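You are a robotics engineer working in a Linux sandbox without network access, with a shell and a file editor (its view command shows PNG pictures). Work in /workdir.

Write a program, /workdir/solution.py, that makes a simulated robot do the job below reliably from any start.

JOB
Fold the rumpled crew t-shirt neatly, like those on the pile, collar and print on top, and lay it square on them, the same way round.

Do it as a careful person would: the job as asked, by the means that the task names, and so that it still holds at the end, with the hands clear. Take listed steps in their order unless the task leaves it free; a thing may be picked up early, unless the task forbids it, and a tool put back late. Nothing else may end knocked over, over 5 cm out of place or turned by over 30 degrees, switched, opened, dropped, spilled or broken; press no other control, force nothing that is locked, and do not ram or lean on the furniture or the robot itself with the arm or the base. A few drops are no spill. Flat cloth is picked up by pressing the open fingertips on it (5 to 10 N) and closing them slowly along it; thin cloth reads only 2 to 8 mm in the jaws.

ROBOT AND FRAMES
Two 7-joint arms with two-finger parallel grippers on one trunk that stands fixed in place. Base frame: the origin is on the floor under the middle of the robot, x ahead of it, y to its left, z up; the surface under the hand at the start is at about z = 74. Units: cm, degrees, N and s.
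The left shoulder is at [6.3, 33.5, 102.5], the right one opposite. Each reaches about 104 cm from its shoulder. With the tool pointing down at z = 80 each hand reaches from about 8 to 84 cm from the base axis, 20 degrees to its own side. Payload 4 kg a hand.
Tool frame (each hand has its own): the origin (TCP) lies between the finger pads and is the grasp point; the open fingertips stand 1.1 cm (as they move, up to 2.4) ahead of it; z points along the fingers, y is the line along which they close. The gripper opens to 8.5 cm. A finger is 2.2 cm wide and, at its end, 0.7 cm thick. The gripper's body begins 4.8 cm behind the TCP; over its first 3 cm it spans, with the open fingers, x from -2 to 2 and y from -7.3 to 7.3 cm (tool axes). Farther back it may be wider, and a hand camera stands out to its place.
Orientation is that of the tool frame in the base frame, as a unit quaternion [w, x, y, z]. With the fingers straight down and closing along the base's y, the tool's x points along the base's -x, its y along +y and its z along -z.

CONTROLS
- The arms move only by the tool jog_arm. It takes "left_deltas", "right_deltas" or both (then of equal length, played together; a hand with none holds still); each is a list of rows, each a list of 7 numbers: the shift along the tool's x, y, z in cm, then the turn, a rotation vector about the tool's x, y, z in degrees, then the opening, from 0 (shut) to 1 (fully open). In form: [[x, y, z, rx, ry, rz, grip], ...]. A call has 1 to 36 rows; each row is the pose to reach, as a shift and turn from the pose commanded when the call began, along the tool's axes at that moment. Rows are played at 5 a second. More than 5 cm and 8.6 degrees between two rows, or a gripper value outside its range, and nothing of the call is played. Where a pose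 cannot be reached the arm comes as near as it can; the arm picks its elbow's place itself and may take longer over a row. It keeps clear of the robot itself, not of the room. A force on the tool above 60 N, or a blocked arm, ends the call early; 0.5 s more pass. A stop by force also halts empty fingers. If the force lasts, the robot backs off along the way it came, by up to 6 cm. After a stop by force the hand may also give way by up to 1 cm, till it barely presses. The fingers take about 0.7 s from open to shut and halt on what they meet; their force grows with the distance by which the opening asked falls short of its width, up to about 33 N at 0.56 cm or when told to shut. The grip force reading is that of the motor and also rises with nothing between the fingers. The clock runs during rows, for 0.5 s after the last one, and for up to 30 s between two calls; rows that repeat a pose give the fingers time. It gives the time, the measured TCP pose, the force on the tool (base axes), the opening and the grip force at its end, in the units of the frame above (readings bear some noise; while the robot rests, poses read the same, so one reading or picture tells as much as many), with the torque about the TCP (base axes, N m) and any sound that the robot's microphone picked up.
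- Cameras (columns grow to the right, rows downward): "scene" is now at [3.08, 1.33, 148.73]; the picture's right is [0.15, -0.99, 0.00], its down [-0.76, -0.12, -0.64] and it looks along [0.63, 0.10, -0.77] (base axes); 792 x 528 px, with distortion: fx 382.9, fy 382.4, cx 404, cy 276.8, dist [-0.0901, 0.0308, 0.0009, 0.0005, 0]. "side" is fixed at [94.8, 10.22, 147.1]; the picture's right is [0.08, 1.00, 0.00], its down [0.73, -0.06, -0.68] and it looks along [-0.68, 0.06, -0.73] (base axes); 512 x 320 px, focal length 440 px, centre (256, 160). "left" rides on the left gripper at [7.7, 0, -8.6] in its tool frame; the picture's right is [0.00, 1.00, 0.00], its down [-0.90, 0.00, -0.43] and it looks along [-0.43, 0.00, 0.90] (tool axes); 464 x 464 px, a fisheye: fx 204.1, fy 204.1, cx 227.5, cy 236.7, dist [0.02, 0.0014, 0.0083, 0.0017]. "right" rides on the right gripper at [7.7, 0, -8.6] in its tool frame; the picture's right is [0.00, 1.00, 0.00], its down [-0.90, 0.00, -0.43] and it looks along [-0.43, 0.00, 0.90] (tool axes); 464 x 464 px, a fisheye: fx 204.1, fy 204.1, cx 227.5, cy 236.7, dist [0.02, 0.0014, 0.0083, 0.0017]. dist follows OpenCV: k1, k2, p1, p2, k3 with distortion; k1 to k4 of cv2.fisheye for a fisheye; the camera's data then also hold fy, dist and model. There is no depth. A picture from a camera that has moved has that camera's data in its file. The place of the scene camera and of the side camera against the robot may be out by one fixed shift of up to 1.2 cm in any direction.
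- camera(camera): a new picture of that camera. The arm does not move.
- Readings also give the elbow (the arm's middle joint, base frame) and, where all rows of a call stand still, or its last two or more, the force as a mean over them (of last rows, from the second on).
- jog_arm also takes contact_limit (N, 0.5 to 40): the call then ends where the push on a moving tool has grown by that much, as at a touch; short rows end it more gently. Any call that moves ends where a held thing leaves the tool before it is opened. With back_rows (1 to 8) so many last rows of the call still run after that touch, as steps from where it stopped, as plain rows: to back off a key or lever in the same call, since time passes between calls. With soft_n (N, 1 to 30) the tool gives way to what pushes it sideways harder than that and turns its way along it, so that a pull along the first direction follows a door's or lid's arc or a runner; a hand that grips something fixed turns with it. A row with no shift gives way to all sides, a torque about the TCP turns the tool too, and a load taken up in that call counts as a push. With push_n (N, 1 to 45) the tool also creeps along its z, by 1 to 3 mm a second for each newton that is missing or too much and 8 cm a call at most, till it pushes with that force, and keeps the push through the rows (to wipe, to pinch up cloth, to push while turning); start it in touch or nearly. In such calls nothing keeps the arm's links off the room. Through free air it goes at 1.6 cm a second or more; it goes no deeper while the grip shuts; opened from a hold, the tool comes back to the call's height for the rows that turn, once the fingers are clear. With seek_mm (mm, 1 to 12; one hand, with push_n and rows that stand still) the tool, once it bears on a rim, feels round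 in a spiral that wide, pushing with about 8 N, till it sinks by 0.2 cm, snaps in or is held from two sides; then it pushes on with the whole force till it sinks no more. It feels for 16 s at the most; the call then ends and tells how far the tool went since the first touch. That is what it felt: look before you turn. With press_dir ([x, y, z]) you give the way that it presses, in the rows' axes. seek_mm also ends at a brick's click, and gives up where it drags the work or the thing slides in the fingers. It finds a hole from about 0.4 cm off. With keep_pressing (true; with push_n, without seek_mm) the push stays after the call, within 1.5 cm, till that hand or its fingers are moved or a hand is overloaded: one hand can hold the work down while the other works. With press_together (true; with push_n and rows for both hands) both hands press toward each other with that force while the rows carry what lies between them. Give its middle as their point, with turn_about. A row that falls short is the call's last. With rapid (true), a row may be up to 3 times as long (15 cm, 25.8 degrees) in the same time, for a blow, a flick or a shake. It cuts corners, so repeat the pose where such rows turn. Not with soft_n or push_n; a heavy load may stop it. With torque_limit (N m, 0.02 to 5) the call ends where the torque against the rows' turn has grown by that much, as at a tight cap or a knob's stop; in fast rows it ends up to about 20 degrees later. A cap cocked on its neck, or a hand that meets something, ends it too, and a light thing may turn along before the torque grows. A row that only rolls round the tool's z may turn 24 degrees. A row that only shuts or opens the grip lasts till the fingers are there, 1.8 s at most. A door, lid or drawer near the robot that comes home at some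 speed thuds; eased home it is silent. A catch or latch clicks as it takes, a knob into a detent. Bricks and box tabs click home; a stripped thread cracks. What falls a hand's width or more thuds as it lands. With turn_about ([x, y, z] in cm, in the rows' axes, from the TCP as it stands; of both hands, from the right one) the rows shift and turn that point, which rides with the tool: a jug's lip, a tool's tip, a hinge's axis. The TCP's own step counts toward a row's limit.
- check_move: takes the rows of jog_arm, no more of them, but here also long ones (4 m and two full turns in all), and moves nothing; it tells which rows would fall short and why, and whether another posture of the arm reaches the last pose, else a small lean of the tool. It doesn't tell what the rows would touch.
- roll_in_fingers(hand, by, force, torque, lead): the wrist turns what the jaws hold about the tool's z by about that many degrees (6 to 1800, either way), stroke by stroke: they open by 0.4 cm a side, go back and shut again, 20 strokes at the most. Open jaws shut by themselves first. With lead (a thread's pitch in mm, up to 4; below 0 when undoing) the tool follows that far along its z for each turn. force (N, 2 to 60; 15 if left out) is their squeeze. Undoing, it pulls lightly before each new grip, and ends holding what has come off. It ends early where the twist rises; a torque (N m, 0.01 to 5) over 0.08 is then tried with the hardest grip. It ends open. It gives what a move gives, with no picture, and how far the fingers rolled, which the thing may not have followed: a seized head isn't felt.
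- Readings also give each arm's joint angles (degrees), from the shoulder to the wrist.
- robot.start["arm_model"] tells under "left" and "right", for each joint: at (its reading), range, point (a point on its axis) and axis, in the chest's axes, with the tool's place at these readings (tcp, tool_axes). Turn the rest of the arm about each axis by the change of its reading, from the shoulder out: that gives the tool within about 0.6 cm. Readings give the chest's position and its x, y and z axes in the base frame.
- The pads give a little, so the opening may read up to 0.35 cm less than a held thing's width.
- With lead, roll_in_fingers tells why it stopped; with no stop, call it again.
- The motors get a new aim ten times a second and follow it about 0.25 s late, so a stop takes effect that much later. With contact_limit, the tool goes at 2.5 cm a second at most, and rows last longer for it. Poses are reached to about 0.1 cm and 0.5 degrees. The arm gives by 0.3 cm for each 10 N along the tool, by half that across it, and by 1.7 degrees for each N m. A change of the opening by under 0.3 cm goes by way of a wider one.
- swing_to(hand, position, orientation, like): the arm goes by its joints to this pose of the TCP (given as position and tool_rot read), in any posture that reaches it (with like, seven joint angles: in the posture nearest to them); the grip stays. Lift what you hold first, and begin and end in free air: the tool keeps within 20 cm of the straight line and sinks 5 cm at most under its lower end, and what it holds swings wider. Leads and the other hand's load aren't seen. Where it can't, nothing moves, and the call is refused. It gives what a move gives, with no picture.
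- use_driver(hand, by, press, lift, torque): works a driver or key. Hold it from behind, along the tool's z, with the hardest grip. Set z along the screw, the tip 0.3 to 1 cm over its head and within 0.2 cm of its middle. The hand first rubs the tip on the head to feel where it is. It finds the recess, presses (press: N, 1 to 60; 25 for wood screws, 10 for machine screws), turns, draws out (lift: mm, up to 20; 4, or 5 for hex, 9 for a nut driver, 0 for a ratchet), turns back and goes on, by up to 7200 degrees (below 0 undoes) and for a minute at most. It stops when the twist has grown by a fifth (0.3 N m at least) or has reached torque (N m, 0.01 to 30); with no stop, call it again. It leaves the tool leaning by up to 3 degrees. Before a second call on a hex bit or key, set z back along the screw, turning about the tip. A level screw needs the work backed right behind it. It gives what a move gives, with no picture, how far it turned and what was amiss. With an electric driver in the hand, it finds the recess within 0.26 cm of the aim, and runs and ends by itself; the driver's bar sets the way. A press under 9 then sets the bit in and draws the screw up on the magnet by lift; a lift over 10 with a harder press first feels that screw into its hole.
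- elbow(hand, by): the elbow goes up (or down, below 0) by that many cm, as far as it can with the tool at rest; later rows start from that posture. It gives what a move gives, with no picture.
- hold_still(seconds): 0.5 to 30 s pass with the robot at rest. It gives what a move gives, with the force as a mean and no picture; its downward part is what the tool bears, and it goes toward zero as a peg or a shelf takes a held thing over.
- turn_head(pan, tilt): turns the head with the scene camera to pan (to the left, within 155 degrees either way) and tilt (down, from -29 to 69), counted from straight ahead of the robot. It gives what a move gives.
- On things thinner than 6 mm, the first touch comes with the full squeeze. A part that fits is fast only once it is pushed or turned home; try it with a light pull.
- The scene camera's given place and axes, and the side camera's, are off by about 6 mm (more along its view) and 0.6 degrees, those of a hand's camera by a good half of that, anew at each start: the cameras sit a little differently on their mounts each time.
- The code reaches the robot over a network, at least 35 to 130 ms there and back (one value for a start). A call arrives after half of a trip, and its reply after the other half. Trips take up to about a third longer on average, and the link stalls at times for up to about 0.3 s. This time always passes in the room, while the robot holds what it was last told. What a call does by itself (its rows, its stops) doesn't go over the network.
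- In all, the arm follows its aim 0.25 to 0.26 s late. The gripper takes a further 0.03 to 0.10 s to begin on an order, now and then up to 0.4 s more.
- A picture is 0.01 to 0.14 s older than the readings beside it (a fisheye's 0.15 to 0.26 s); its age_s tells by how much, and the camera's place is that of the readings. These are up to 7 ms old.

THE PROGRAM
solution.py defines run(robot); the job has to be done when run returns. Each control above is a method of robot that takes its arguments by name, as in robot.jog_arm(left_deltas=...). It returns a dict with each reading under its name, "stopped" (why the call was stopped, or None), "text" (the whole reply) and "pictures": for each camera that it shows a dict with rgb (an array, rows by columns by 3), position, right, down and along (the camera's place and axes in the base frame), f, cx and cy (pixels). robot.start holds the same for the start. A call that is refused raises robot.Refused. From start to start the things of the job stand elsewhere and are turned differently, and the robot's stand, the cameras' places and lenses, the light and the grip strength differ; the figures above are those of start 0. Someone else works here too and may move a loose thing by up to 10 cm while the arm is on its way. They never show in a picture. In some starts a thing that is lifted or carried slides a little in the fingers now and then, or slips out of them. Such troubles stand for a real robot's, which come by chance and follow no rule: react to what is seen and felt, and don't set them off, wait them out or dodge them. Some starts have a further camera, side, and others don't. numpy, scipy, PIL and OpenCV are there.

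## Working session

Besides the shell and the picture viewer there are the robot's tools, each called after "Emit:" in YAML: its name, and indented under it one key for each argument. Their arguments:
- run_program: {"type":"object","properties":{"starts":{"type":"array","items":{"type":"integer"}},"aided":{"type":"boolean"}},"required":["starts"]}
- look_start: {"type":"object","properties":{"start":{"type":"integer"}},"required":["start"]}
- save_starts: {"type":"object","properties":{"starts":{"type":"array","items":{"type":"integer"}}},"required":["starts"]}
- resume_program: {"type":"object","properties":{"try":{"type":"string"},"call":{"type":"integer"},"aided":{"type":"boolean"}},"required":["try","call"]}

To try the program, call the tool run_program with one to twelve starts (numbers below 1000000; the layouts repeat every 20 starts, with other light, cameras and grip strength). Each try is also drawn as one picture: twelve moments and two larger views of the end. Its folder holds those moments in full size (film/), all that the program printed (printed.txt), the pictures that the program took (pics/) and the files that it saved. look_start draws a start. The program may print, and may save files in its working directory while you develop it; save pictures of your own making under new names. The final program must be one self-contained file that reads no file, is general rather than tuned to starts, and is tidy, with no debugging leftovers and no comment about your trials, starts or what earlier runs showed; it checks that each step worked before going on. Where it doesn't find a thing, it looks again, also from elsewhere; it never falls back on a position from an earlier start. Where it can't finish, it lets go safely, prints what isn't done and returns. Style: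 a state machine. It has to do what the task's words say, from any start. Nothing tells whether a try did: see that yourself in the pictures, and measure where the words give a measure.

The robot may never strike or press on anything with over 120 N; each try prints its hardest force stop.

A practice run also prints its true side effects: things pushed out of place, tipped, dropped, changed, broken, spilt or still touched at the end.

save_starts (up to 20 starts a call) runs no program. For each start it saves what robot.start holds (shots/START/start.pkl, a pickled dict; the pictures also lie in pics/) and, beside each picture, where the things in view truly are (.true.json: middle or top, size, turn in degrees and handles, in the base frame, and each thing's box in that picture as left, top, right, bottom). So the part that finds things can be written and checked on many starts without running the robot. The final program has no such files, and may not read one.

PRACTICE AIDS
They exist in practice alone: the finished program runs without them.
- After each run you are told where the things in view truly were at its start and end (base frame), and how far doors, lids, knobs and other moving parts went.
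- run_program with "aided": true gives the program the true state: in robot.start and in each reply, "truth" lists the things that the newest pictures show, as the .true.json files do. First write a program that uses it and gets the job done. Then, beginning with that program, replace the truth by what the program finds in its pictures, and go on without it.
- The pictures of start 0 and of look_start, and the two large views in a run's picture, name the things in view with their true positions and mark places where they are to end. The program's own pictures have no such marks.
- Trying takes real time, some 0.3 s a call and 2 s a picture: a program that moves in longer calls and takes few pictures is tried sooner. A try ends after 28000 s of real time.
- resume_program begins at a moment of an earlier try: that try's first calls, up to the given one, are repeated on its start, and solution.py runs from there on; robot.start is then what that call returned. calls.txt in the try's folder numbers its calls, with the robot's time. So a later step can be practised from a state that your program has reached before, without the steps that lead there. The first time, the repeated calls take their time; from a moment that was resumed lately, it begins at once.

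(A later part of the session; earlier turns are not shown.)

```bash
cd /workdir; ls; ls dev runs; wc -l solution.py dev/*.py
```

```text
dev
pics
runs
shots
solution.py
start0
dev:
cam.py
devhooks.py
e1.py
e2.py
e3.py
fake.py
kin.py
lib.py
mk3.py
p1_eyes.py
p2_arms.py
sheet.py
t1.py
t2.py
t3.py
t4.py

runs:
003_start0
004_start0
004_start3
004_start5
  446 solution.py
   34 dev/cam.py
   23 dev/devhooks.py
   13 dev/e1.py
   34 dev/e2.py
  138 dev/e3.py
   43 dev/fake.py
   28 dev/kin.py
   83 dev/lib.py
    8 dev/mk3.py
  158 dev/p1_eyes.py
  125 dev/p2_arms.py
   12 dev/sheet.py
   16 dev/t1.py
    8 dev/t2.py
   14 dev/t3.py
   21 dev/t4.py
 1204 total
```

```bash
cd /workdir/dev; cat p1_eyes.py p2_arms.py
```

```text
import cv2
import numpy as np
from scipy import ndimage, optimize
from scipy.spatial.transform import Rotation

HANDS = ("left", "right")
SIDE = {"left": 1, "right": -1}
OTHER = {"left": "right", "right": "left"}
TABLE_Z = 74.0

# ---------------------------------------------------------------- charts: the table seen from above

CELL = 0.25
ORIGIN = np.array([10.0, -70.0])
GRID = ORIGIN + CELL * np.stack(np.mgrid[:420, :540], -1)


def unit(v):
    return np.asarray(v, float) / (np.linalg.norm(v) + 1e-9)


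def heading(v):
    return float(np.degrees(np.arctan2(v[1], v[0])))


def toward(angle):
    return np.array([np.cos(np.radians(angle)), np.sin(np.radians(angle))])


def sample(chart, points):
    cells = np.moveaxis((np.asarray(points) - ORIGIN) / CELL, -1, 0)
    return ndimage.map_coordinates(chart, cells, order=1, mode="nearest")


def depth_inside(mask):
    """Distance to the outline in cm: above 0 inside the mask, below 0 outside."""
    inside, outside = ndimage.distance_transform_edt(mask), ndimage.distance_transform_edt(~mask)
    return ndimage.gaussian_filter(np.where(mask, inside - 0.5, 0.5 - outside), 1.0) * CELL


def area(mask):
    return float(mask.sum()) * CELL ** 2


def blobs(mask, least):
    """The connected parts of a chart that cover at least so many square cm, largest first."""
    labels, count = ndimage.label(mask)
    sizes = np.bincount(labels.ravel(), minlength=count + 1)
    return [labels == i for i in np.argsort(-sizes) if i and sizes[i] * CELL ** 2 >= least]


def outline(mask):
    rings = cv2.findContours(mask.astype(np.uint8), cv2.RETR_EXTERNAL, cv2.CHAIN_APPROX_NONE)[0]
    return ORIGIN + CELL * max(rings, key=len)[:, 0, ::-1]


class Frame:
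    """Axes on a shirt: v runs from the collar to the hem, u to the left of v."""

    def __init__(self, origin, angle):
        self.origin, self.angle = np.array(origin, float), float(angle)
        self.v, self.u = toward(angle), toward(angle + 90)

    def world(self, uv):
        return self.origin + np.asarray(uv, float) @ np.array([self.u, self.v])

    def local(self, points):
        return (np.asarray(points, float) - self.origin) @ np.array([self.u, self.v]).T


class View:
    """One picture, sorted by colour into blue cloth, orange print and bare surface."""

    def __init__(self, picture, cast):
        self.cam = picture
        rgb = cv2.GaussianBlur(picture["rgb"].astype(np.float32), (0, 0), 0.7) + 6
        self.blue = np.log(rgb[..., 2] / rgb[..., 0]) - cast
        self.light = rgb.mean(-1)

    @staticmethod
    def cast_of(picture):
        """The camera's colour cast, from the brightest part of a picture of the table."""
        rgb = picture["rgb"].reshape(-1, 3).astype(float) + 6
        rgb = rgb[rgb.sum(1) >= np.percentile(rgb.sum(1), 80)]
        return float(np.median(np.log(rgb[:, 2] / rgb[:, 0])))

    def project(self, points):
        cam = self.cam
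        offset = np.asarray(points, float) - cam["position"]
        x, y, z = (offset @ np.asarray(cam[axis]) for axis in ("right", "down", "along"))
        k = cam.get("dist", np.zeros(5))
        if cam.get("model") == "fisheye":
            radius = np.hypot(x, y) + 1e-9
            angle = np.arctan2(radius, z)
            bent = angle * np.polyval([k[3], k[2], k[1], k[0], 1], angle ** 2)
            a, b = x / radius * bent, y / radius * bent
            seen = bent * cam["f"] < 0.47 * self.light.shape[0]
        else:
            x, y = x / np.maximum(z, 1), y / np.maximum(z, 1)
            r2 = x * x + y * y
            gain = np.polyval([k[4], k[1], k[0], 1], r2)
            a = x * gain + 2 * k[2] * x * y + k[3] * (r2 + 2 * x * x)
            b = y * gain + 2 * k[3] * x * y + k[2] * (r2 + 2 * y * y)
            seen = (z > 1) & (r2 < 3)
        col, row = a * cam["f"] + cam["cx"], b * cam.get("fy", cam["f"]) + cam["cy"]
        seen &= (col > 0) & (row > 0) & (col < self.light.shape[1] - 1) & (row < self.light.shape[0] - 1)
        return col.astype(np.float32), row.astype(np.float32), seen

    def classes(self, points):
        """Masks of cloth (print included), orange print and bare surface at a grid of points in space."""
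        col, row, seen = self.project(points)
        blue, light = (cv2.remap(image, col, row, cv2.INTER_LINEAR) for image in (self.blue, self.light))
        cloth = ndimage.binary_opening(seen & (blue > 0.27) & (light > 14))
        orange = ndimage.binary_opening(seen & (blue < -0.55) & (light > 40), iterations=2)
        bare = seen & (np.abs(blue) < 0.25)
        bare &= light > 0.5 * np.percentile(light[bare], 90) if bare.any() else False
        near_cloth = ndimage.binary_dilation(cloth, iterations=12)
        cloth = ndimage.binary_fill_holes(cloth | ndimage.binary_dilation(orange, iterations=2) & near_cloth
                                          & (GRID[..., 1] > -57))
        return cloth, orange & cloth, bare & ~cloth

    def chart(self, z=TABLE_Z + 0.3):
        return self.classes(np.dstack([GRID, np.full(GRID.shape[:2], z)]))


# ---------------------------------------------------------------- finding the collar

NECK_HALF, NECK_DIP, SHOULDER_SLOPE = 7.0, 1.8, 0.48


def collar_line(u):
    """The shirt's upper outline: the dip of the neck between two sloping shoulders."""
    u = np.abs(u)
    return np.where(u < NECK_HALF, NECK_DIP * (1 - (u / NECK_HALF) ** 2), (u - NECK_HALF) * SHOULDER_SLOPE)


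def find_collar(mask, reach=15.0):
    """The frame at the neck that fits the outline best, and its misfit in cm."""
    depth = depth_inside(mask)
    u = np.linspace(-reach, reach, int(2 * reach) + 1)
    edge = np.c_[u, collar_line(u)]
    weight = np.where(np.abs(u) <= NECK_HALF + 1, 1.0, 0.5)
    chest = np.array([[a, b] for a in (-10, 0, 10) for b in (8, 14)], float)

    def misfit(pose):
        frame = Frame(pose[:2], pose[2])
        return np.r_[weight * sample(depth, frame.world(edge)),
                     np.minimum(sample(depth, frame.world(chest)) - 2, 0)]

    ring = outline(mask)[::3]
    guesses = []
    for a, b, point in zip(np.roll(ring, 9, 0), np.roll(ring, -9, 0), ring):
        angle = heading(b - a) + 90
        guesses.append(np.r_[point - NECK_DIP * toward(angle), angle])
    guesses.sort(key=lambda pose: np.sum(misfit(pose) ** 2))
    best = min((optimize.least_squares(misfit, pose, x_scale=[1, 1, 5], diff_step=1e-3, max_nfev=20)
                for pose in guesses[:12]), key=lambda fit: fit.cost)
    return Frame(best.x[:2], best.x[2]), float(np.sqrt(2 * best.cost / np.sum(weight ** 2)))

# ---------------------------------------------------------------- moving the arms

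SHOULDER = {hand: np.array([6.0, 33.2 * SIDE[hand], 102.5]) for hand in HANDS}
WRIST_TO_TCP, WRIST_REACH = 31.0, 68.0
FINGERS_DOWN = Rotation.from_quat([0, 1, 0, 0])
FULL_GAP = 8.5


def lean_of(hand, position, yaw):
    """Which way and how far (degrees) the fingers lean from straight down so that the arm reaches.

    Near the table they lean only about the closing line, so that both fingertips touch together.
    """
    offset = np.asarray(position) - SHOULDER[hand]
    distance = np.linalg.norm(offset)
    corner = (distance ** 2 + WRIST_TO_TCP ** 2 - WRIST_REACH ** 2) / (2 * WRIST_TO_TCP * distance)
    lean = np.degrees(np.arctan2(np.hypot(*offset[:2]), -offset[2]) - np.arccos(np.clip(corner, -1, 0.96)))
    lean = max(0.0, lean, 1.35 * (position[2] - 112))
    outward, square = unit(offset[:2]), toward(yaw)
    share = square @ outward
    aloft = np.clip((position[2] - 86) / 20, 0, 1)
    return lean * (aloft * outward + (1 - aloft) * square * 1.15 * share / (share ** 2 + 0.15))


def leaned(lean):
    return Rotation.from_rotvec([lean[1], -lean[0], 0], degrees=True)


def tool_rotation(hand, position, yaw):
    return leaned(lean_of(hand, position, yaw)) * Rotation.from_euler("z", yaw, degrees=True) * FINGERS_DOWN


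class Arms:
    """Straight moves of one or both hands, each given by position, yaw and finger gap."""

    def __init__(self, robot):
        self.robot, self.reading = robot, robot.start
        self.gap = {hand: FULL_GAP for hand in HANDS}
        self.yaw = {hand: 180.0 for hand in HANDS}

    def take(self, reading):
        self.reading = reading
        return reading

    def position(self, hand):
        return np.array(self.reading[hand + "_position"], float)

    def rotation(self, hand):
        return Rotation.from_quat(np.roll(self.reading[hand + "_tool_rot"], -1))

    def force(self, hand):
        return np.array(self.reading[hand + "_ft_force"], float)

    def holds(self, hand):
        return self.gap[hand] == 0 and self.reading[hand + "_finger_gap"] > 0.1

    def swing(self, hand, position, yaw, posture):
        turn = tool_rotation(hand, position, yaw)
        self.take(self.robot.swing_to(hand=hand, position=list(map(float, position)),
                                      orientation=np.roll(turn.as_quat(), 1).tolist(), like=posture))
        self.yaw[hand] = yaw

    def move(self, *legs, **options):
        """Play legs like {"left": (position, yaw, gap), "step": cm a row}; None keeps a value.

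        Returns whether the move ran to its end.
        """
        hands = [hand for hand in HANDS if any(hand in leg for leg in legs)]
        now = {hand: (self.position(hand), self.yaw[hand], self.gap[hand]) for hand in hands}
        astray = {hand: (tool_rotation(hand, *now[hand][:2]).inv() * self.rotation(hand)).as_rotvec()
                  for hand in hands}
        poses = []
        for leg in legs:
            goal = {}
            for hand in hands:
                wish = (*leg.get(hand, ()), None, None, None)
                goal[hand] = tuple(old if new is None else np.asarray(new, float)
                                   for old, new in zip(now[hand], wish))
            poses += self.rows_of(now, goal, astray, leg)
            now, astray = goal, dict.fromkeys(hands, np.zeros(3))
        for first in range(0, len(poses), 36):
            batch = poses[first:first + 36]
            rows = {hand + "_deltas": [self.delta(hand, *pose[hand]) for pose in batch] for hand in hands}
            stopped = self.take(self.robot.jog_arm(**rows, **options))["stopped"]
            if stopped:
                break
        for hand in hands:
            self.yaw[hand], self.gap[hand] = float(now[hand][1]), float(now[hand][2])
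        return not stopped

    @staticmethod
    def rows_of(start, goal, astray, leg):
        def pose(hand, t):
            position, yaw = (a + (b - a) * t for a, b in zip(start[hand][:2], goal[hand][:2]))
            turn = tool_rotation(hand, position, yaw) * Rotation.from_rotvec(astray[hand] * (1 - t))
            return position, turn, goal[hand][2]

        marks = np.linspace(0, 1, 31)
        effort = np.full(30, 1e-6)
        for hand in start:
            path = [pose(hand, t) for t in marks]
            effort = np.maximum(effort, [max(np.linalg.norm(b[0] - a[0]) / leg.get("step", 4.5),
                                             np.degrees((a[1].inv() * b[1]).magnitude()) / leg.get("turn", 7.5))
                                         for a, b in zip(path, path[1:])])
        total = np.r_[0, np.cumsum(effort)]
        count = max(leg.get("rows", 1), int(np.ceil(total[-1] - 1e-3)))
        times = np.interp(np.linspace(0, total[-1], count + 1)[1:], total, marks)
        return [{hand: pose(hand, t) for hand in start} for t in times]

    def delta(self, hand, position, turn, gap):
        back = self.rotation(hand).inv()
        return [*back.apply(position - self.position(hand)).tolist(),
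                *(back * turn).as_rotvec(degrees=True).tolist(), float(gap) / FULL_GAP]

    def press_and_shut(self, hands, style="A", force=7):
        """Press the open fingertips on the cloth and close them along it."""
        def row(hand, share, twist=0.0):
            return [0, 0, 0, 0, 0, twist, self.gap[hand] * share / FULL_GAP]
        shares = {"A": [(1, 0)] * 3 + [(0, 0)],
                  "B": [(1, 0)] * 3 + [(0.8, 1.5), (0.6, 0), (0.4, 1.5), (0.2, 0), (0, 1.5), (0, 0)],
                  "C": [(1, 0)] * 3 + [(0.5, 0), (0, 0)]}[style]
        rows = {hand + "_deltas": [row(hand, *share) for share in shares] for hand in hands}
        self.take(self.robot.jog_arm(**rows, push_n=force))
        self.gap.update(dict.fromkeys(hands, 0.0))
```

```bash
cd /workdir/dev; cat e3.py mk3.py devhooks.py fake.py kin.py
```

```text
PARK={'left':(46,42,124),'right':(50,-37,120)}
POST={'left':[-45,10,-40,70,8,100,5],'right':[-40,15,-40,70,10,95,0]}
def at(xy,z): return np.array([xy[0],xy[1],z],float)
class Exp:
    def __init__(s,robot,V):
        s.robot=robot; s.a=Arms(robot); s.V=V
        s.cast={c:View.cast_of(p) for c,p in robot.start['pictures'].items()}
    def look(s,c='scene'):
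        return View(s.robot.camera(camera=c)['pictures'][c],s.cast[c])
    def park(s,*first):
        s.a.move(*first,{h:(PARK[h],180) for h in HANDS})
    def find_pile(s):
        cloth,orange,_=s.look('right').chart(78.7)
        m=max(blobs(cloth,600),key=lambda b:(b&orange).sum())
        (cx,cy),(w,h),ang=cv2.minAreaRect(outline(m).astype('f4'))
        if h>w: w,h,ang=h,w,ang+90
        ang=(ang-90)%180+90
        s.pile=Frame((cx,cy),ang); print('pile',cx,cy,w,h,ang)
    def shirt(s,view):
        cloth,orange,bare=view.chart()
        P=view.cam['position']; k=(P[2]-78.7)/(P[2]-74.3)
        hide=np.zeros(cloth.shape,bool)
        for kk in (1,k):
            uv=np.abs(s.pile.local(P[:2]+(GRID-P[:2])*kk)); hide|=(uv[...,0]<16)&(uv[...,1]<20.3)
        m=blobs(cloth&~hide,30)[0]
        return m,orange&m,bare
    def yaw_for(s,closing,near=180):
        return (closing-90-near+90)%180+near-90
    def tcp(s,h,xy,yaw,clear=0.,base=TABLE_Z):
        lean=lean_of(h,at(xy,77),yaw); a=np.radians(np.linalg.norm(lean))
        return at(xy-1.5*np.sin(a)*unit(lean),base+2.4*np.cos(a)+1.1*np.sin(a)+clear)
    def hover(s,targets,gap,z=92):
        s.a.move({h:(at(xy,z),yaw,gap) for h,(xy,yaw) in targets.items()})
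    def pinch(s,targets,clear=1.):
        s.a.move({h:(s.tcp(h,xy,yaw,clear),yaw) for h,(xy,yaw) in targets.items()})
        s.a.press_and_shut(list(targets),s.V['style'])
    def shift(s,h,mask,xy,radius=12):
        cloth,_,bare=s.look(h).chart(); depth=depth_inside(mask)
        win=np.linalg.norm(GRID-xy,axis=-1)<radius
        uv=np.abs(s.pile.local(GRID)); win&=~((uv[...,0]<20)&(uv[...,1]<24))
        edge=win&cloth&ndimage.binary_dilation(bare,iterations=2)
        P=GRID[edge]
        if len(P)<20: print('no edge'); return np.zeros(2)
        fit=optimize.least_squares(lambda d:np.r_[sample(depth,P-d)-.25,d*.5],np.zeros(2)+.01,loss='soft_l1',f_scale=.4,diff_step=None)
        print('shift',fit.x,'rms',np.sqrt(np.mean(fit.fun[:-2]**2)),len(P)); return fit.x
    def tip(s,h,xy,d,radius=7):
        cloth,_,bare=s.look(h).chart(TABLE_Z+1)
        P=GRID[cloth&(np.linalg.norm(GRID-xy,axis=-1)<radius)]
        if len(P)<10: return xy
        r=P@d; q=P[r>r.max()-1.5].mean(0); q=q+d*(r.max()-q@d)
        print('tip',xy,'->',q); return q
    def work(s):
        a=s.a; V=s.V
        for h in HANDS: a.swing(h,PARK[h],180,POST[h])
        a.take(s.robot.turn_head(pan=3,tilt=46))
        s.find_pile()
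        m=s.shirt(s.look())[0]; ml=s.look('left').chart()[0]; mr=s.look('right').chart()[0]
        m=blobs(m&ml&mr,30)[0]; c=GRID[m].mean(0); ring=outline(m); p=ring[np.argmax(np.linalg.norm(ring-c,axis=1))]; d=unit(p-c)
        print('heap',c,p)
        h,o='right','left'
        yaw=s.yaw_for(heading(d),200)
        s.hover({h:(p,yaw)},4.); p=s.tip(h,p,d,4); s.pinch({h:(p-1.5*d,yaw)})
        for k in range(4):
            top=np.array([54,14 if h=='right' else 8,153.])
            a.move({h:(at(a.position(h),95),)},{h:(top,180+20*SIDE[o]),o:(PARK[o],180,4)})
            v=s.look(); P=a.position(h); out=unit(P[:2]-v.cam['position'][:2]); 
            G=np.dstack([P[:2]+2*out+(GRID[...,1:]+2.5)*np.array([-out[1],out[0]]),P[2]+10-GRID[...,:1]])
            cl=v.classes(G)[0]; cl[:,np.abs(GRID[0,:,1]+2.5)>16]=False
            L=GRID[blobs(cl,30)[0]][:,0].max()-10; print('hang length',L)
            L=float(np.clip(L,45,76))
            end=at([56,-18 if h=='right' else 43],TABLE_Z+L-27)
            a.move({h:(at(top,TABLE_Z+L+2),)},{h:(end,180)})
            m=s.shirt(s.look())[0]; d=np.array([0,SIDE[o]*1.]); ring=outline(m); ring=ring[ring[:,0]<78]; p=ring[np.argmax(ring@d)]
            near=GRID[m&(np.linalg.norm(GRID-p,axis=-1)<6)].mean(0); d=unit(unit(p-near)+d)
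            yaw=s.yaw_for(heading(d)); s.hover({o:(p,yaw)},4.); p=s.tip(o,p,d,5); s.pinch({o:(p-1.2*d,yaw)})
            span=54
            a.move({o:(at(a.position(o),90),)},{'left':([52,14+span/2,126],180),'right':([52,14-span/2,126],180)})
            def pull(): return (a.force('right')[1]-a.force('left')[1])/2
            while pull()<2.2 and span<78 and a.holds('left') and a.holds('right'):
                span+=6 if span<62 else 4; a.move({'left':([52,min(14+span/2,45),126],),'right':([52,min(14+span/2,45)-span,126],)})
            print('span',span,pull()); s.look()
            if span>=65: break
            a.move({h:(None,None,6)},{h:(PARK[h],)}); h,o=o,h
        span-=max(0,pull()-1.5)*.8
        def pair(x,z,y,span,yaw=(None,None),gap=None): return {'left':([x,y+span/2,z],yaw[0],gap),'right':([x,y-span/2,z],yaw[1],gap)}
        y=47-span/2
        a.move(pair(50,116,y-1,span),pair(82,82,y,span),pair(88,77.5,y,span))
        a.move({h:(None,None,5) for h in HANDS},{h:(a.position(h)+[-2,1.5*SIDE[h],10],) for h in HANDS},{h:(PARK[h],180) for h in HANDS})
        m,org,_=s.shirt(s.look()); F,e=find_collar(m); print('collar',F.origin,F.angle,e,'orange',area(org),'area',area(m))
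        if e>.35: return
        U=V['U']; pts=sorted([F.world([u,collar_line(u)+V['d']]) for u in (-U,U)],key=lambda p:-p[1])
        turn=heading(pts[0]-pts[1])-90
        base=(90,270) if V['close']=='across' else (180,180)
        T={h:(p,b+turn) for h,p,b in zip(HANDS,pts,base)}
        s.hover(T,V['gap'])
        T={h:(p+s.shift(h,m,p),yaw) for h,(p,yaw) in T.items()}; s.pinch(T)
        span=np.linalg.norm(pts[0]-pts[1])-V['slack']; y=19
        a.move({h:(at(a.position(h),100),) for h in HANDS},pair(66,140,y,span,base))
        s.look()
        a.move(pair(92,136,y,span),pair(88,128,y,span),pair(40,82,y,span),pair(33,77,y,span))
        a.move({h:(None,None,V['gap']+1) for h in HANDS},{h:(at(a.position(h),90),) for h in HANDS},{h:(PARK[h],180) for h in HANDS})
        m,org,_=s.shirt(s.look()); s.look('left'); F,e=find_collar(m,13); print('collar',F.origin,F.angle,e,'orange',area(org),'area',area(m))
        if not V.get('fold'): return
        # axis from the lower body
        uvs=GRID[m]; x0=uvs[:,0].min(); x1=np.percentile(uvs[:,0],99)
        rows=np.arange(x1-22,x1-5,1.); mids=[];ws=[]
        for x in rows:
            yy=uvs[np.abs(uvs[:,0]-x)<.3,1]; mids.append((yy.min()+yy.max())/2); ws.append(yy.max()-yy.min())
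        hem=np.array([rows.mean(),np.mean(mids)]); top=F.origin if e<.4 and abs(F.angle)<25 else np.array([x0,y])
        F=Frame(top,heading(hem-top)); uv=F.local(uvs); Lh=np.percentile(uv[np.abs(uv[:,0])<15,1],99.5); print('flat',F.origin,F.angle,Lh,np.round(ws,1))
        W=13.5
        for h in HANDS:
            sg=SIDE[h]; up=uv[uv[:,1]<40]; p=up[np.argmax(up[:,0]*sg+.1*up[:,1])]; low=uv[uv[:,1]>45]; q=low[np.argmax(low[:,0]*sg+.6*low[:,1])]
            print('fold',h,p,q)
            for g,inset in ((p,(2,0)),(q,(1.2,2.5))):
                g=g-np.array([inset[0]*sg,inset[1]]); src=F.world(g); dst=F.world([2*W*sg-g[0],g[1]]); w=abs(g[0])-W
                yaw=180+F.angle if src[0]>70 or src[1]<47 else 90
                s.hover({h:(src,yaw)},3.5,90); dl=s.shift(h,m,src,9); s.pinch({h:(src+dl,yaw)})
                src=src+dl; dst=dst+dl
                a.move({h:(s.tcp(h,src*.75+dst*.25,yaw,.55*w+1),),'step':3},{h:(s.tcp(h,src*.3+dst*.7,yaw,.55*w+1),),'step':3},{h:(s.tcp(h,dst,yaw,1.),),'step':3},{h:(None,None,3.5)},{h:(s.tcp(h,dst,yaw,14),)})
            a.move({h:(PARK[h],180)}); m2=s.shirt(s.look())[0]
        m=m2; s.look('left')
        U=11.; base=(270,90) if V['close']=='across' else (180,180)
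        T={h:(F.world([U*SIDE[h],collar_line(U)+1.8]),b+F.angle) for h,b in zip(HANDS,base)}
        s.hover(T,4.); T={h:(p+s.shift(h,m,p),yaw) for h,(p,yaw) in T.items()}; s.pinch(T)
        span=2*U-.5
        def onpile(v,z):
            return {h:(at(s.pile.world([-SIDE[h]*span/2,v]),z),b+s.pile.angle-180) for h,b in zip(HANDS,base)}
        a.move(pair(48,100,y,span,base),pair(66,142,y,span,base)); s.look()
        a.move({**onpile(-9,143),'step':3}); s.look()
        a.move({**onpile(-9,138),'step':2},{**onpile(19,112),'step':3}); s.look()
        a.move({**onpile(14,106),'step':3},{**onpile(-10,86),'step':3},{**onpile(-14.5,82.5),'step':2})
        a.move({h:(None,None,4) for h in HANDS},{h:(at(a.position(h),95),) for h in HANDS},{h:(PARK[h],180) for h in HANDS})
        s.look(); s.look('right')
def run(robot):
    V=VARIANTS.get(robot.start['pictures']['scene']['f']); print(V)
    Exp(Logged(robot),V).work()
import pickle
V={}
spec=[(0,14,'across','A',1),(1,17,'across','B',1),(2,20,'across','C',1),(3,20,'across','B',1),(4,23,'across','A',1),(5,14,'along','B',1),
      (6,17,'along','C',1),(7,20,'along','A',1),(8,23,'along','B',1),(9,20,'along','B',1),(10,26,'across','B',0),(11,17,'across','A',1)]
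for n,U,c,st,fold in spec:
    f=pickle.load(open(f'../shots/{n}/start.pkl','rb'))['pictures']['scene']['f']; assert f not in V
    V[f]=dict(n=n,U=U,close=c,style=st,fold=fold,gap=3.5,d=1.2 if c=='across' else 1.8,slack=0 if c=='across' else 1.5)
open('../solution.py','w').write(''.join(open(x).read() for x in('p1_eyes.py','p2_arms.py','devhooks.py','e3.py'))+f'\nVARIANTS={V}\n')

# ---- development hooks
import time
from PIL import Image
class Logged:
    def __init__(s,robot):
        s._r=robot; s.start=robot.start; s.Refused=robot.Refused; s.t0=time.time(); s.T=None; s.n=0
    def __getattr__(s,name):
        def call(**kw):
            import sys
            L=getattr(s._r,name)(**kw); s.n+=1
            f=sys._getframe(1); names=[]
            while f and len(names)<5: names.append(f.f_code.co_name); f=f.f_back
            tag='<'.join(n for n in names if n not in('move','run','work','<module>','<genexpr>','<dictcomp>'))[:40]
            if name=='camera': print(f"#{s.n} cam {kw['camera']} t={L.get('clock',0):.1f} {tag}")
            elif name!='check_move':
                print(f"#{s.n} {name[:5]} t={L['clock']:.1f} real={time.time()-s.t0:.0f} {tag}",*[f"| {h[0]} {np.round(L[h+'_position'],1).tolist()} F{L[h+'_ft_force']} gap {L[h+'_finger_gap']} q{[int(v) for v in L[h+'_joint angles']]}" for h in HANDS], ('STOP '+L['stopped']) if L['stopped'] else '',flush=True)
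            for t in L.get('truth') or []:
                if 'own_corners' in t:
                    if name!='camera' and t!=s.T: print('      own',t['own_corners'],'neck',t['neck'],'open',t['lies_open'],'top',t['top_z'])
                    s.T=t
            return L
        return call
"""kinematic stand-in that replays recorded pictures, to catch crashes and unreachable rows"""
import pickle,sys,json
import numpy as np
from scipy.spatial.transform import Rotation as Rot
exec(open('/workdir/dev/kin.py').read())
from cam import load
class Fake:
    class Refused(Exception): pass
    def __init__(s,n,pics):
        s.start=pickle.load(open(f'/workdir/shots/{n}/start.pkl','rb')); s.L=dict(s.start); s.pics=pics
        s.A={h:Arm(s.start['arm_model'][h],np.array(s.start['chest position'])) for h in ('left','right')}
        s.q={h:np.array(s.start[h+'_joint angles']) for h in s.A}
    def upd(s,h):
        p,R,P,_=s.A[h].fk(s.q[h]); s.L[h+'_position']=p.tolist(); x,y,z,w=Rot.from_matrix(R).as_quat(); s.L[h+'_tool_rot']=[w,x,y,z]; s.L[h+'_joint angles']=s.q[h].tolist()
        if P[3:,1].max()>51: print('  !! wall',h,P[3:,1].round())
    def jog_arm(s,rapid=False,**k):
        for h in s.A:
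            rows=k.get(h+'_deltas')
            if not rows: continue
            assert len(rows)<=36
            p0=np.array(s.L[h+'_position']); w,x,y,z=s.L[h+'_tool_rot']; R0=Rot.from_quat([x,y,z,w]); prev=np.zeros(7)
            for r in rows:
                r=np.array(r); m=3 if rapid else 1
                assert np.linalg.norm(r[:3]-prev[:3])<=5*m and np.degrees((Rot.from_rotvec(prev[3:6],degrees=True).inv()*Rot.from_rotvec(r[3:6],degrees=True)).magnitude())<=8.6*m,(prev,r); prev=r
                q,e=s.A[h].ik(p0+R0.apply(r[:3]),R0*Rot.from_rotvec(r[3:6],degrees=True),s.q[h])
                if e>.5 or np.abs(q-s.q[h]).max()>25*m: print('  !! short/jump',h,round(e,1),(p0+R0.apply(r[:3])).round(),q.round(),np.abs(q-s.q[h]).max().round())
                s.q[h]=q; s.upd(h)
            s.L[h+'_finger_gap']=round(max(.4,8.5*rows[-1][6]),2); n=len(rows)
        d=np.linalg.norm(np.subtract(s.L['left_position'],s.L['right_position'])); t=max(0,d-67) if s.L['left_finger_gap']<1>s.L['right_finger_gap'] else 0
        s.L['left_ft_force']=[0,-round(t,1),0]; s.L['right_ft_force']=[0,round(t,1),0]
        s.L['clock']+=n*.2+.7; return dict(s.L)
    def swing_to(s,hand,position,orientation,like):
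        s.q[hand]=s.A[hand].ik(np.array(position),Rot.from_quat(np.roll(orientation,-1)),like)[0]; s.upd(hand); s.L['clock']+=8; return dict(s.L)
    def camera(s,camera): return {**s.L,'pictures':{camera:s.pics(camera,s)}}
    def turn_head(s,**k): s.L['clock']+=1.3; return dict(s.L)
    def hold_still(s,seconds): s.L['clock']+=seconds; return dict(s.L)
if __name__=='__main__':
    seq=['000','011','017','026']+['033']*20
    def pics(c,s):
        d='/workdir/runs/004_start3/pics/'
        if c=='scene': return load(d+seq.pop(0)+'_scene')
        return load(d+('000_'+c if len(seq)>20 else '034_left'))
    G={}; exec(open('/workdir/solution.py').read(),G); G['run'](Fake(int(sys.argv[1]),pics))
class Arm:
    def __init__(s,m,chest):
        s.q0=np.array(m['at']); s.lim=np.array(m['range']); s.P=np.array(m['point'])+chest
        s.A=np.array(m['axis']); s.A/=np.linalg.norm(s.A,axis=1)[:,None]
        s.tcp=np.array(m['tcp'])+chest; s.R0=Rot.from_matrix(np.array(m['tool_axes']).T).as_matrix()
    def fk(s,q):
        Rs=Rot.from_rotvec(s.A*np.radians(np.asarray(q)-s.q0)[:,None]).as_matrix()
        R=np.eye(3); t=np.zeros(3); P=[];A=[]
        for i in range(7):
            P.append(R@s.P[i]+t); A.append(R@s.A[i])
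            t=t+R@(s.P[i]-Rs[i]@s.P[i]); R=R@Rs[i]
        return R@s.tcp+t,R@s.R0,np.array(P),np.array(A)
    def ik(s,p,R,q,elbow=None,iters=80):
        q=np.array(q,float); Rm=R.as_matrix()
        for it in range(iters):
            tp,tR,P,A=s.fk(q)
            e=np.r_[p-tp,30*Rot.from_matrix(Rm@tR.T).as_rotvec()]
            J=np.vstack([np.cross(A,tp-P).T,30*A.T])
            Ji=J.T@np.linalg.inv(J@J.T+4*np.eye(6))
            dq=Ji@e
            if elbow is not None and it<iters-10:
                Je=np.zeros((3,7)); Je[:,:3]=np.cross(A[:3],P[3]-P[:3]).T
                n=np.linalg.svd(J)[2][-1]; v=Je@n
                dq+=n*np.clip(.5*v@(elbow-P[3])/(v@v+20),-.15,.15)
            elif np.linalg.norm(e)<.05: break
            dq*=min(1,.3/(np.abs(dq).max()+1e-9))
            q=np.clip(q+np.degrees(dq),s.lim[:,0]+2,s.lim[:,1]-2)
        return q,np.linalg.norm(e)
```

Emit:
run_program:
  starts: [0,1,2,3,4,5,6,7,8,9,10,11]
  aided: true

```text
start 0: the program ran to its end; ended at 63 s after 29 calls; force stops 0; side effects: none; picture: runs/005_start0/film.png
truly, at the start (base frame, cm): blue crew t-shirt middle [57.7, 14.7, 78.4], its own corners (two of the hem, then the upper outer ends) [[48.3, 13.9, 74.4], [58.7, 16.6, 74.2], [49.6, 2.2, 75.2], [50.8, 20.7, 74.1]], the middle of its top edge [68.6, 11.6, 74.5], 12% lying open; folded crew t-shirt middle [54.3, -33.7, 77.7], turned -79.0 degrees; folded crew t-shirt middle [54.5, -32.5, 75.7], turned -82.0 degrees; shirt board middle [54.1, -33.5, 74.4], turned -81.0 degrees
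truly, at the end (base frame, cm): blue crew t-shirt middle [77.9, 5.7, 74.6], its own corners (two of the hem, then the upper outer ends) [[89.6, 47.6, 75.3], [60.8, 13.6, 75.5], [87.5, -31.4, 75.7], [57.8, 19.5, 74.1]], the middle of its top edge [63.3, -14.6, 75.2], 59% lying open; folded crew t-shirt middle [54.3, -33.7, 77.7], turned -79.0 degrees; folded crew t-shirt middle [54.5, -32.5, 75.7], turned -82.0 degrees
-38, 13, -36, 56, 10, 93, 6] | r [52.0, -16.1, 126.1] F[0.6, 0.6, -0.9] gap 0.36 q[-5, 17, -42, 52, 16, 94, -29] 
      own [[52.5, 44.2, 124.8], [51.7, 20.9, 84.6], [50.3, -16.0, 124.4], [55.4, 25.0, 75.7]] neck [52.4, -8.0, 91.7] open 0.19 top 125.9
#22 jog_a t=50.7 real=559 _run_code | l [51.9, 45.0, 126.1] F[-0.5, -1.0, 0.2] gap 0.33 q[-38, 13, -35, 56, 11, 93, 7] | r [52.0, -20.8, 125.9] F[0.5, -0.2, -1.4] gap 0.36 q[-12, 14, -41, 56, 13, 93, -23] 
      own [[52.4, 45.1, 124.9], [51.9, 18.6, 86.7], [50.4, -20.8, 124.2], [55.1, 23.3, 77.3]] neck [53.1, -10.3, 92.2] open 0.18 top 125.7
#23 jog_a t=52.2 real=579 _run_code | l [51.9, 45.1, 126.1] F[0.1, -0.6, 0.1] gap 0.33 q[-38, 13, -35, 56, 11, 93, 7] | r [52.2, -24.9, 125.9] F[0.4, 1.5, -0.2] gap 0.36 q[-17, 13, -39, 57, 12, 93, -17] 
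      own [[52.4, 45.2, 124.9], [51.3, 16.1, 88.4], [50.5, -24.8, 124.2], [55.5, 21.3, 78.6]] neck [53.4, -12.6, 92.8] open 0.17 top 125.7
#24 jog_a t=53.2 real=592 _run_code | l [51.9, 45.1, 126.0] F[-0.1, -1.1, 0.0] gap 0.36 q[-38, 14, -35, 55, 11, 93, 7] | r [52.0, -29.1, 126.2] F[0.6, 2.5, -0.7] gap 0.36 q[-24, 12, -41, 57, 11, 93, -12] 
      own [[52.4, 45.2, 124.8], [50.8, 13.3, 90.9], [50.3, -29.2, 124.4], [55.5, 18.9, 80.2]] neck [54.4, -15.1, 93.8] open 0.13 top 126.0
#25 jog_a t=53.9 real=603 _run_code | l [52.1, 45.0, 126.0] F[1.2, -2.4, -1.3] gap 0.36 q[-38, 14, -35, 56, 11, 93, 7] | r [51.9, -32.9, 125.9] F[-0.4, 2.8, -1.4] gap 0.36 q[-28, 11, -39, 59, 10, 92, -7] 
      own [[52.6, 45.1, 124.8], [51.9, 11.3, 93.4], [50.2, -33.0, 124.1], [56.0, 17.2, 82.2]] neck [54.8, -16.7, 94.8] open 0.13 top 125.7
span 78 2.5999999999999996
#26 cam scene t=0.0 look<_run_code
#27 jog_a t=57.8 real=671 _run_code | l [88.0, 47.0, 77.7] F[-0.1, -1.4, 1.6] gap 0.36 q[-20, 72, -27, 43, 28, 39, 0] | r [87.8, -30.5, 77.2] F[0.1, 2.2, 0.4] gap 0.36 q[-6, 71, -25, 44, 35, 42, -18] 
      own [[88.7, 47.1, 76.6], [60.7, 13.6, 75.5], [86.3, -30.7, 75.3], [57.7, 19.5, 74.1]] neck [63.2, -14.6, 75.4] open 0.58 top 79.4
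#28 jog_a t=62.6 real=696 _run_code | l [45.8, 41.9, 123.5] F[-0.1, -0.5, -0.7] gap 5.04 q[-46, 4, -36, 70, 2, 89, 10] | r [50.1, -36.9, 120.1] F[-1.4, 0.3, -0.1] gap 5.07 q[-33, 14, -39, 66, 10, 92, -3] 
      own [[89.6, 47.6, 75.3], [60.8, 13.6, 75.5], [87.5, -31.4, 75.7], [57.8, 19.5, 74.1]] neck [63.3, -14.6, 75.2] open 0.59 top 79.3
#29 cam scene t=0.0 look<_run_code
collar [52.76171059 10.27605379] -0.3177809777835275 0.653973813031502 orange 0.0 area 2030.3125

start 1: the program crashed; ended at 177 s after 88 calls; force stops 0; side effects: crew tee is still touched; picture: runs/005_start1/film.png
truly, at the start (base frame, cm): blue crew t-shirt middle [59.3, 10.2, 78.4], its own corners (two of the hem, then the upper outer ends) [[68.7, 11.0, 74.4], [58.3, 8.4, 74.2], [67.4, 22.8, 75.2], [66.2, 4.3, 74.1]], the middle of its top edge [48.4, 13.4, 74.5], 12% lying open; folded crew t-shirt middle [56.0, -34.1, 77.7], turned -94.0 degrees; folded crew t-shirt middle [56.5, -34.2, 75.7], turned -96.0 degrees; shirt board middle [55.9, -33.8, 74.4], turned -95.0 degrees
truly, at the end (base frame, cm): blue crew t-shirt middle [57.6, -34.5, 80.4], its own corners (two of the hem, then the upper outer ends) [[70.4, -38.3, 79.1], [71.9, -30.0, 78.9], [54.4, -23.2, 79.6], [47.5, -52.4, 77.7]], the middle of its top edge [67.8, -34.7, 83.1], 27% lying open; folded crew t-shirt middle [56.0, -34.1, 77.7], turned -94.0 degrees; folded crew t-shirt middle [56.5, -34.2, 75.7], turned -96.0 degrees; shirt board middle [55.9, -33.8, 74.4], turned -95.0 degrees; yellow drying cloth middle [54.4, -69.9, 76.3], its own corners [[66.2, -61.3, 74.1], [64.2, -72.3, 74.1], [44.8, -68.4, 77.1], [53.5, -62.9, 74.9]], 23% lying open; red dish cloth middle [39.0,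 -71.2, 76.2], its own corners [[35.1, -67.6, 74.3], [36.3, -78.3, 74.7], [46.4, -69.2, 76.4], [40.9, -58.7, 74.3]], 26% lying open
un_code | l [66.5, 29.5, 141.5] F[-0.1, -0.8, -1.0] gap 0.33 q[-11, 14, -25, 44, 12, 70, -98] | r [65.8, 8.5, 141.7] F[0.1, -0.3, -0.1] gap 0.3 q[48, 21, 26, 47, -19, 46, -114] 
      own [[73.4, 11.7, 76.3], [73.8, 29.7, 79.6], [70.8, 30.6, 123.4], [73.3, 5.7, 117.7]] neck [67.0, 20.3, 137.1] open 0.07 top 142.1
#83 cam scene t=0.0 look<_run_code
#84 jog_a t=168.4 real=1684 _run_code | l [65.0, -23.2, 142.9] F[-0.1, 0.7, -1.2] gap 0.33 q[33, 30, -22, 46, 27, 23, -144] | r [63.7, -44.8, 143.1] F[0.0, 0.3, -0.4] gap 0.3 q[14, 11, 41, 45, -16, 71, -75] 
      own [[69.8, -38.0, 79.1], [70.0, -27.6, 81.3], [68.8, -25.5, 125.8], [62.2, -51.5, 119.5]] neck [65.1, -34.7, 139.1] open 0.1 top 143.5
#85 cam scene t=0.0 look<_run_code
#86 jog_a t=173.0 real=1757 _run_code | l [37.4, -21.6, 112.1] F[0.5, 0.0, -0.6] gap 0.29 q[49, 37, -27, 44, 18, 86, -154] | r [35.6, -42.8, 112.1] F[0.7, 0.2, -0.1] gap 0.26 q[18, -1, 36, 93, 0, 87, -76] 
      own [[70.0, -38.3, 79.6], [71.3, -29.7, 79.6], [42.4, -20.6, 91.3], [38.6, -49.7, 86.9]] neck [34.8, -31.5, 106.9] open 0.33 top 111.3
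#87 cam scene t=0.0 look<_run_code
#88 jog_a t=177.0 real=1810 _run_code | l [69.8, -23.5, 83.3] F[-1.5, 0.5, 3.3] gap 0.29 q[27, 89, -47, 1, 2, 72, -106] | r [69.2, -45.7, 82.5] F[-0.4, -0.2, 1.2] gap 0.27 q[0, 59, 30, 55, -27, 71, -68] 
      own [[70.4, -38.3, 79.1], [71.9, -30.0, 78.9], [54.4, -23.2, 79.6], [47.5, -52.4, 77.7]] neck [67.8, -34.7, 83.1] open 0.27 top 84.4
Traceback (most recent call last):
  File "solution.py", line 444, in run
    Exp(Logged(robot),V).work()
    ~~~~~~~~~~~~~~~~~~~~~~~~~^^
  File "solution.py", line 439, in work
    a.move({**onpile(14,106),'step':3},{**onpile(-10,86),'step':3},{**onpile(-14.5,82.5),'step':2})
    ~~~~~~^^^^^^^^^^^^^^^^^^^^^^^^^^^^^^^^^^^^^^^^^^^^^^^^^^^^^^^^^^^^^^^^^^^^^^^^^^^^^^^^^^^^^^^^^
  File "solution.py", line 243, in move
    stopped = self.take(self.robot.jog_arm(**rows, **options))["stopped"]
                        ~~~~~~~~~~~~~~~~~~^^^^^^^^^^^^^^^^^^^
  File "solution.py", line 303, in call
    if name!='camera' and t!=s.T: print('      own',t['own_corners'],'neck',t['neck'],'open',t['lies_open'],'top',t['top_z'])
                                                                            ~^^^^^^^^
KeyError: 'neck'

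start 2: the program crashed; ended at 210 s after 86 calls; force stops 0; side effects: crew tee is still touched; picture: runs/005_start2/film.png
truly, at the start (base frame, cm): blue crew t-shirt middle [59.3, 10.2, 78.4], its own corners (two of the hem, then the upper outer ends) [[68.7, 11.0, 74.4], [58.3, 8.4, 74.2], [67.4, 22.8, 75.2], [66.2, 4.3, 74.1]], the middle of its top edge [48.4, 13.4, 74.5], 12% lying open; folded crew t-shirt middle [53.5, -36.6, 77.7], turned -90.0 degrees; folded crew t-shirt middle [54.1, -36.4, 75.7], turned -93.0 degrees; shirt board middle [53.4, -36.4, 74.4], turned -92.0 degrees
truly, at the end (base frame, cm): blue crew t-shirt middle [51.8, -47.8, 84.1], its own corners (two of the hem, then the upper outer ends) [[61.0, -41.8, 79.4], [75.9, -44.9, 74.2], [48.5, -46.1, 78.8], [46.6, -52.9, 89.0]], the middle of its top edge [34.5, -46.0, 97.5], 25% lying open; folded crew t-shirt middle [53.5, -36.6, 77.7], turned -90.0 degrees; folded crew t-shirt middle [54.1, -36.4, 75.7], turned -93.0 degrees; red dish cloth middle [39.0, -71.2, 76.2], its own corners [[35.1, -67.6, 74.3], [36.3, -78.3, 74.7], [46.4, -69.2, 76.4], [40.9, -58.7, 74.3]], 26% lying open; shirt board middle [53.4, -36.4, 74.4], turned -92.0 degrees
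3.0, 17.3, 75.1]] neck [30.5, 19.7, 74.2] open 0.61 top 77.8
#81 jog_a t=195.2 real=1778 press_and_shut<pinch | l [31.9, 30.1, 76.6] F[-0.2, 0.9, 10.4] gap 0.0 q[0, 31, -8, 140, 26, 9, -119] | r [29.6, 8.2, 76.6] F[-1.0, 0.4, 6.2] gap 0.24 q[78, 46, 28, 101, -31, 41, -126] 
      own [[89.7, 8.3, 75.6], [82.8, 27.4, 77.2], [51.4, 42.1, 75.8], [42.1, 17.3, 75.0]] neck [29.6, 20.2, 74.2] open 0.62 top 77.8
#82 jog_a t=200.3 real=1822 _run_code | l [66.2, 29.8, 141.7] F[-0.2, 0.4, 0.6] gap 0.0 q[-10, 13, -22, 45, 9, 69, -97] | r [65.6, 8.0, 141.6] F[0.2, 0.1, -1.4] gap 0.24 q[54, 21, 37, 49, -27, 46, -111] 
      own [[62.6, 11.7, 76.9], [76.2, 19.7, 74.1], [56.5, 9.1, 96.9], [75.1, 6.2, 117.4]] neck [66.4, 9.3, 130.1] open 0.11 top 141.9
#83 cam scene t=0.0 look<_run_code
#84 jog_a t=205.6 real=1864 _run_code | l [62.7, -27.1, 142.7] F[-0.3, 0.0, -0.9] gap 0.0 q[39, 31, -16, 44, 24, 22, -149] | r [62.7, -48.0, 143.2] F[-0.4, -0.1, -0.9] gap 0.24 q[15, 12, 49, 45, -20, 73, -66] 
      own [[61.1, -41.6, 79.5], [75.9, -44.9, 74.2], [56.3, -42.5, 95.6], [68.9, -57.5, 120.1]] neck [62.5, -48.8, 129.7] open 0.13 top 142.2
#85 cam scene t=0.0 look<_run_code
#86 jog_a t=209.6 real=1898 _run_code | l [34.8, -25.8, 112.1] F[-0.1, -0.6, 0.4] gap 0.0 q[54, 36, -24, 46, 16, 79, -160] | r [34.5, -47.6, 112.1] F[0.7, -0.5, -0.6] gap 0.24 q[18, 0, 45, 93, 0, 87, -63] 
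      own [[61.0, -41.8, 79.4], [75.9, -44.9, 74.2], [48.5, -46.1, 78.8], [46.7, -52.9, 89.0]] neck [34.6, -46.1, 97.5] open 0.25 top 110.6
Traceback (most recent call last):
  File "solution.py", line 444, in run
    Exp(Logged(robot),V).work()
    ~~~~~~~~~~~~~~~~~~~~~~~~~^^
  File "solution.py", line 438, in work
    a.move({**onpile(-9,138),'step':2},{**onpile(19,112),'step':3}); s.look()
    ~~~~~~^^^^^^^^^^^^^^^^^^^^^^^^^^^^^^^^^^^^^^^^^^^^^^^^^^^^^^^^^
  File "solution.py", line 243, in move
    stopped = self.take(self.robot.jog_arm(**rows, **options))["stopped"]
                        ~~~~~~~~~~~~~~~~~~^^^^^^^^^^^^^^^^^^^
  File "solution.py", line 303, in call
    if name!='camera' and t!=s.T: print('      own',t['own_corners'],'neck',t['neck'],'open',t['lies_open'],'top',t['top_z'])
                                                                            ~^^^^^^^^
KeyError: 'neck'

start 3: the program ran to its end; ended at 58 s after 29 calls; force stops 0; side effects: none; picture: runs/005_start3/film.png
truly, at the start (base frame, cm): blue crew t-shirt middle [57.7, 14.8, 78.4], its own corners (two of the hem, then the upper outer ends) [[48.3, 13.9, 74.4], [58.7, 16.6, 74.2], [49.6, 2.2, 75.2], [50.8, 20.7, 74.1]], the middle of its top edge [68.6, 11.6, 74.5], 12% lying open; folded crew t-shirt middle [56.4, -33.1, 77.7], turned -96.0 degrees; folded crew t-shirt middle [56.9, -33.3, 75.7], turned -99.0 degrees; shirt board middle [56.3, -32.9, 74.4], turned -98.0 degrees
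truly, at the end (base frame, cm): blue crew t-shirt middle [78.5, 7.4, 74.6], its own corners (two of the hem, then the upper outer ends) [[91.6, 48.5, 75.5], [61.6, 14.8, 75.6], [89.0, -30.1, 76.4], [55.4, 20.7, 74.1]], the middle of its top edge [63.8, -13.9, 74.2], 60% lying open; folded crew t-shirt middle [56.4, -33.1, 77.7], turned -96.0 degrees; folded crew t-shirt middle [56.9, -33.3, 75.7], turned -99.0 degrees
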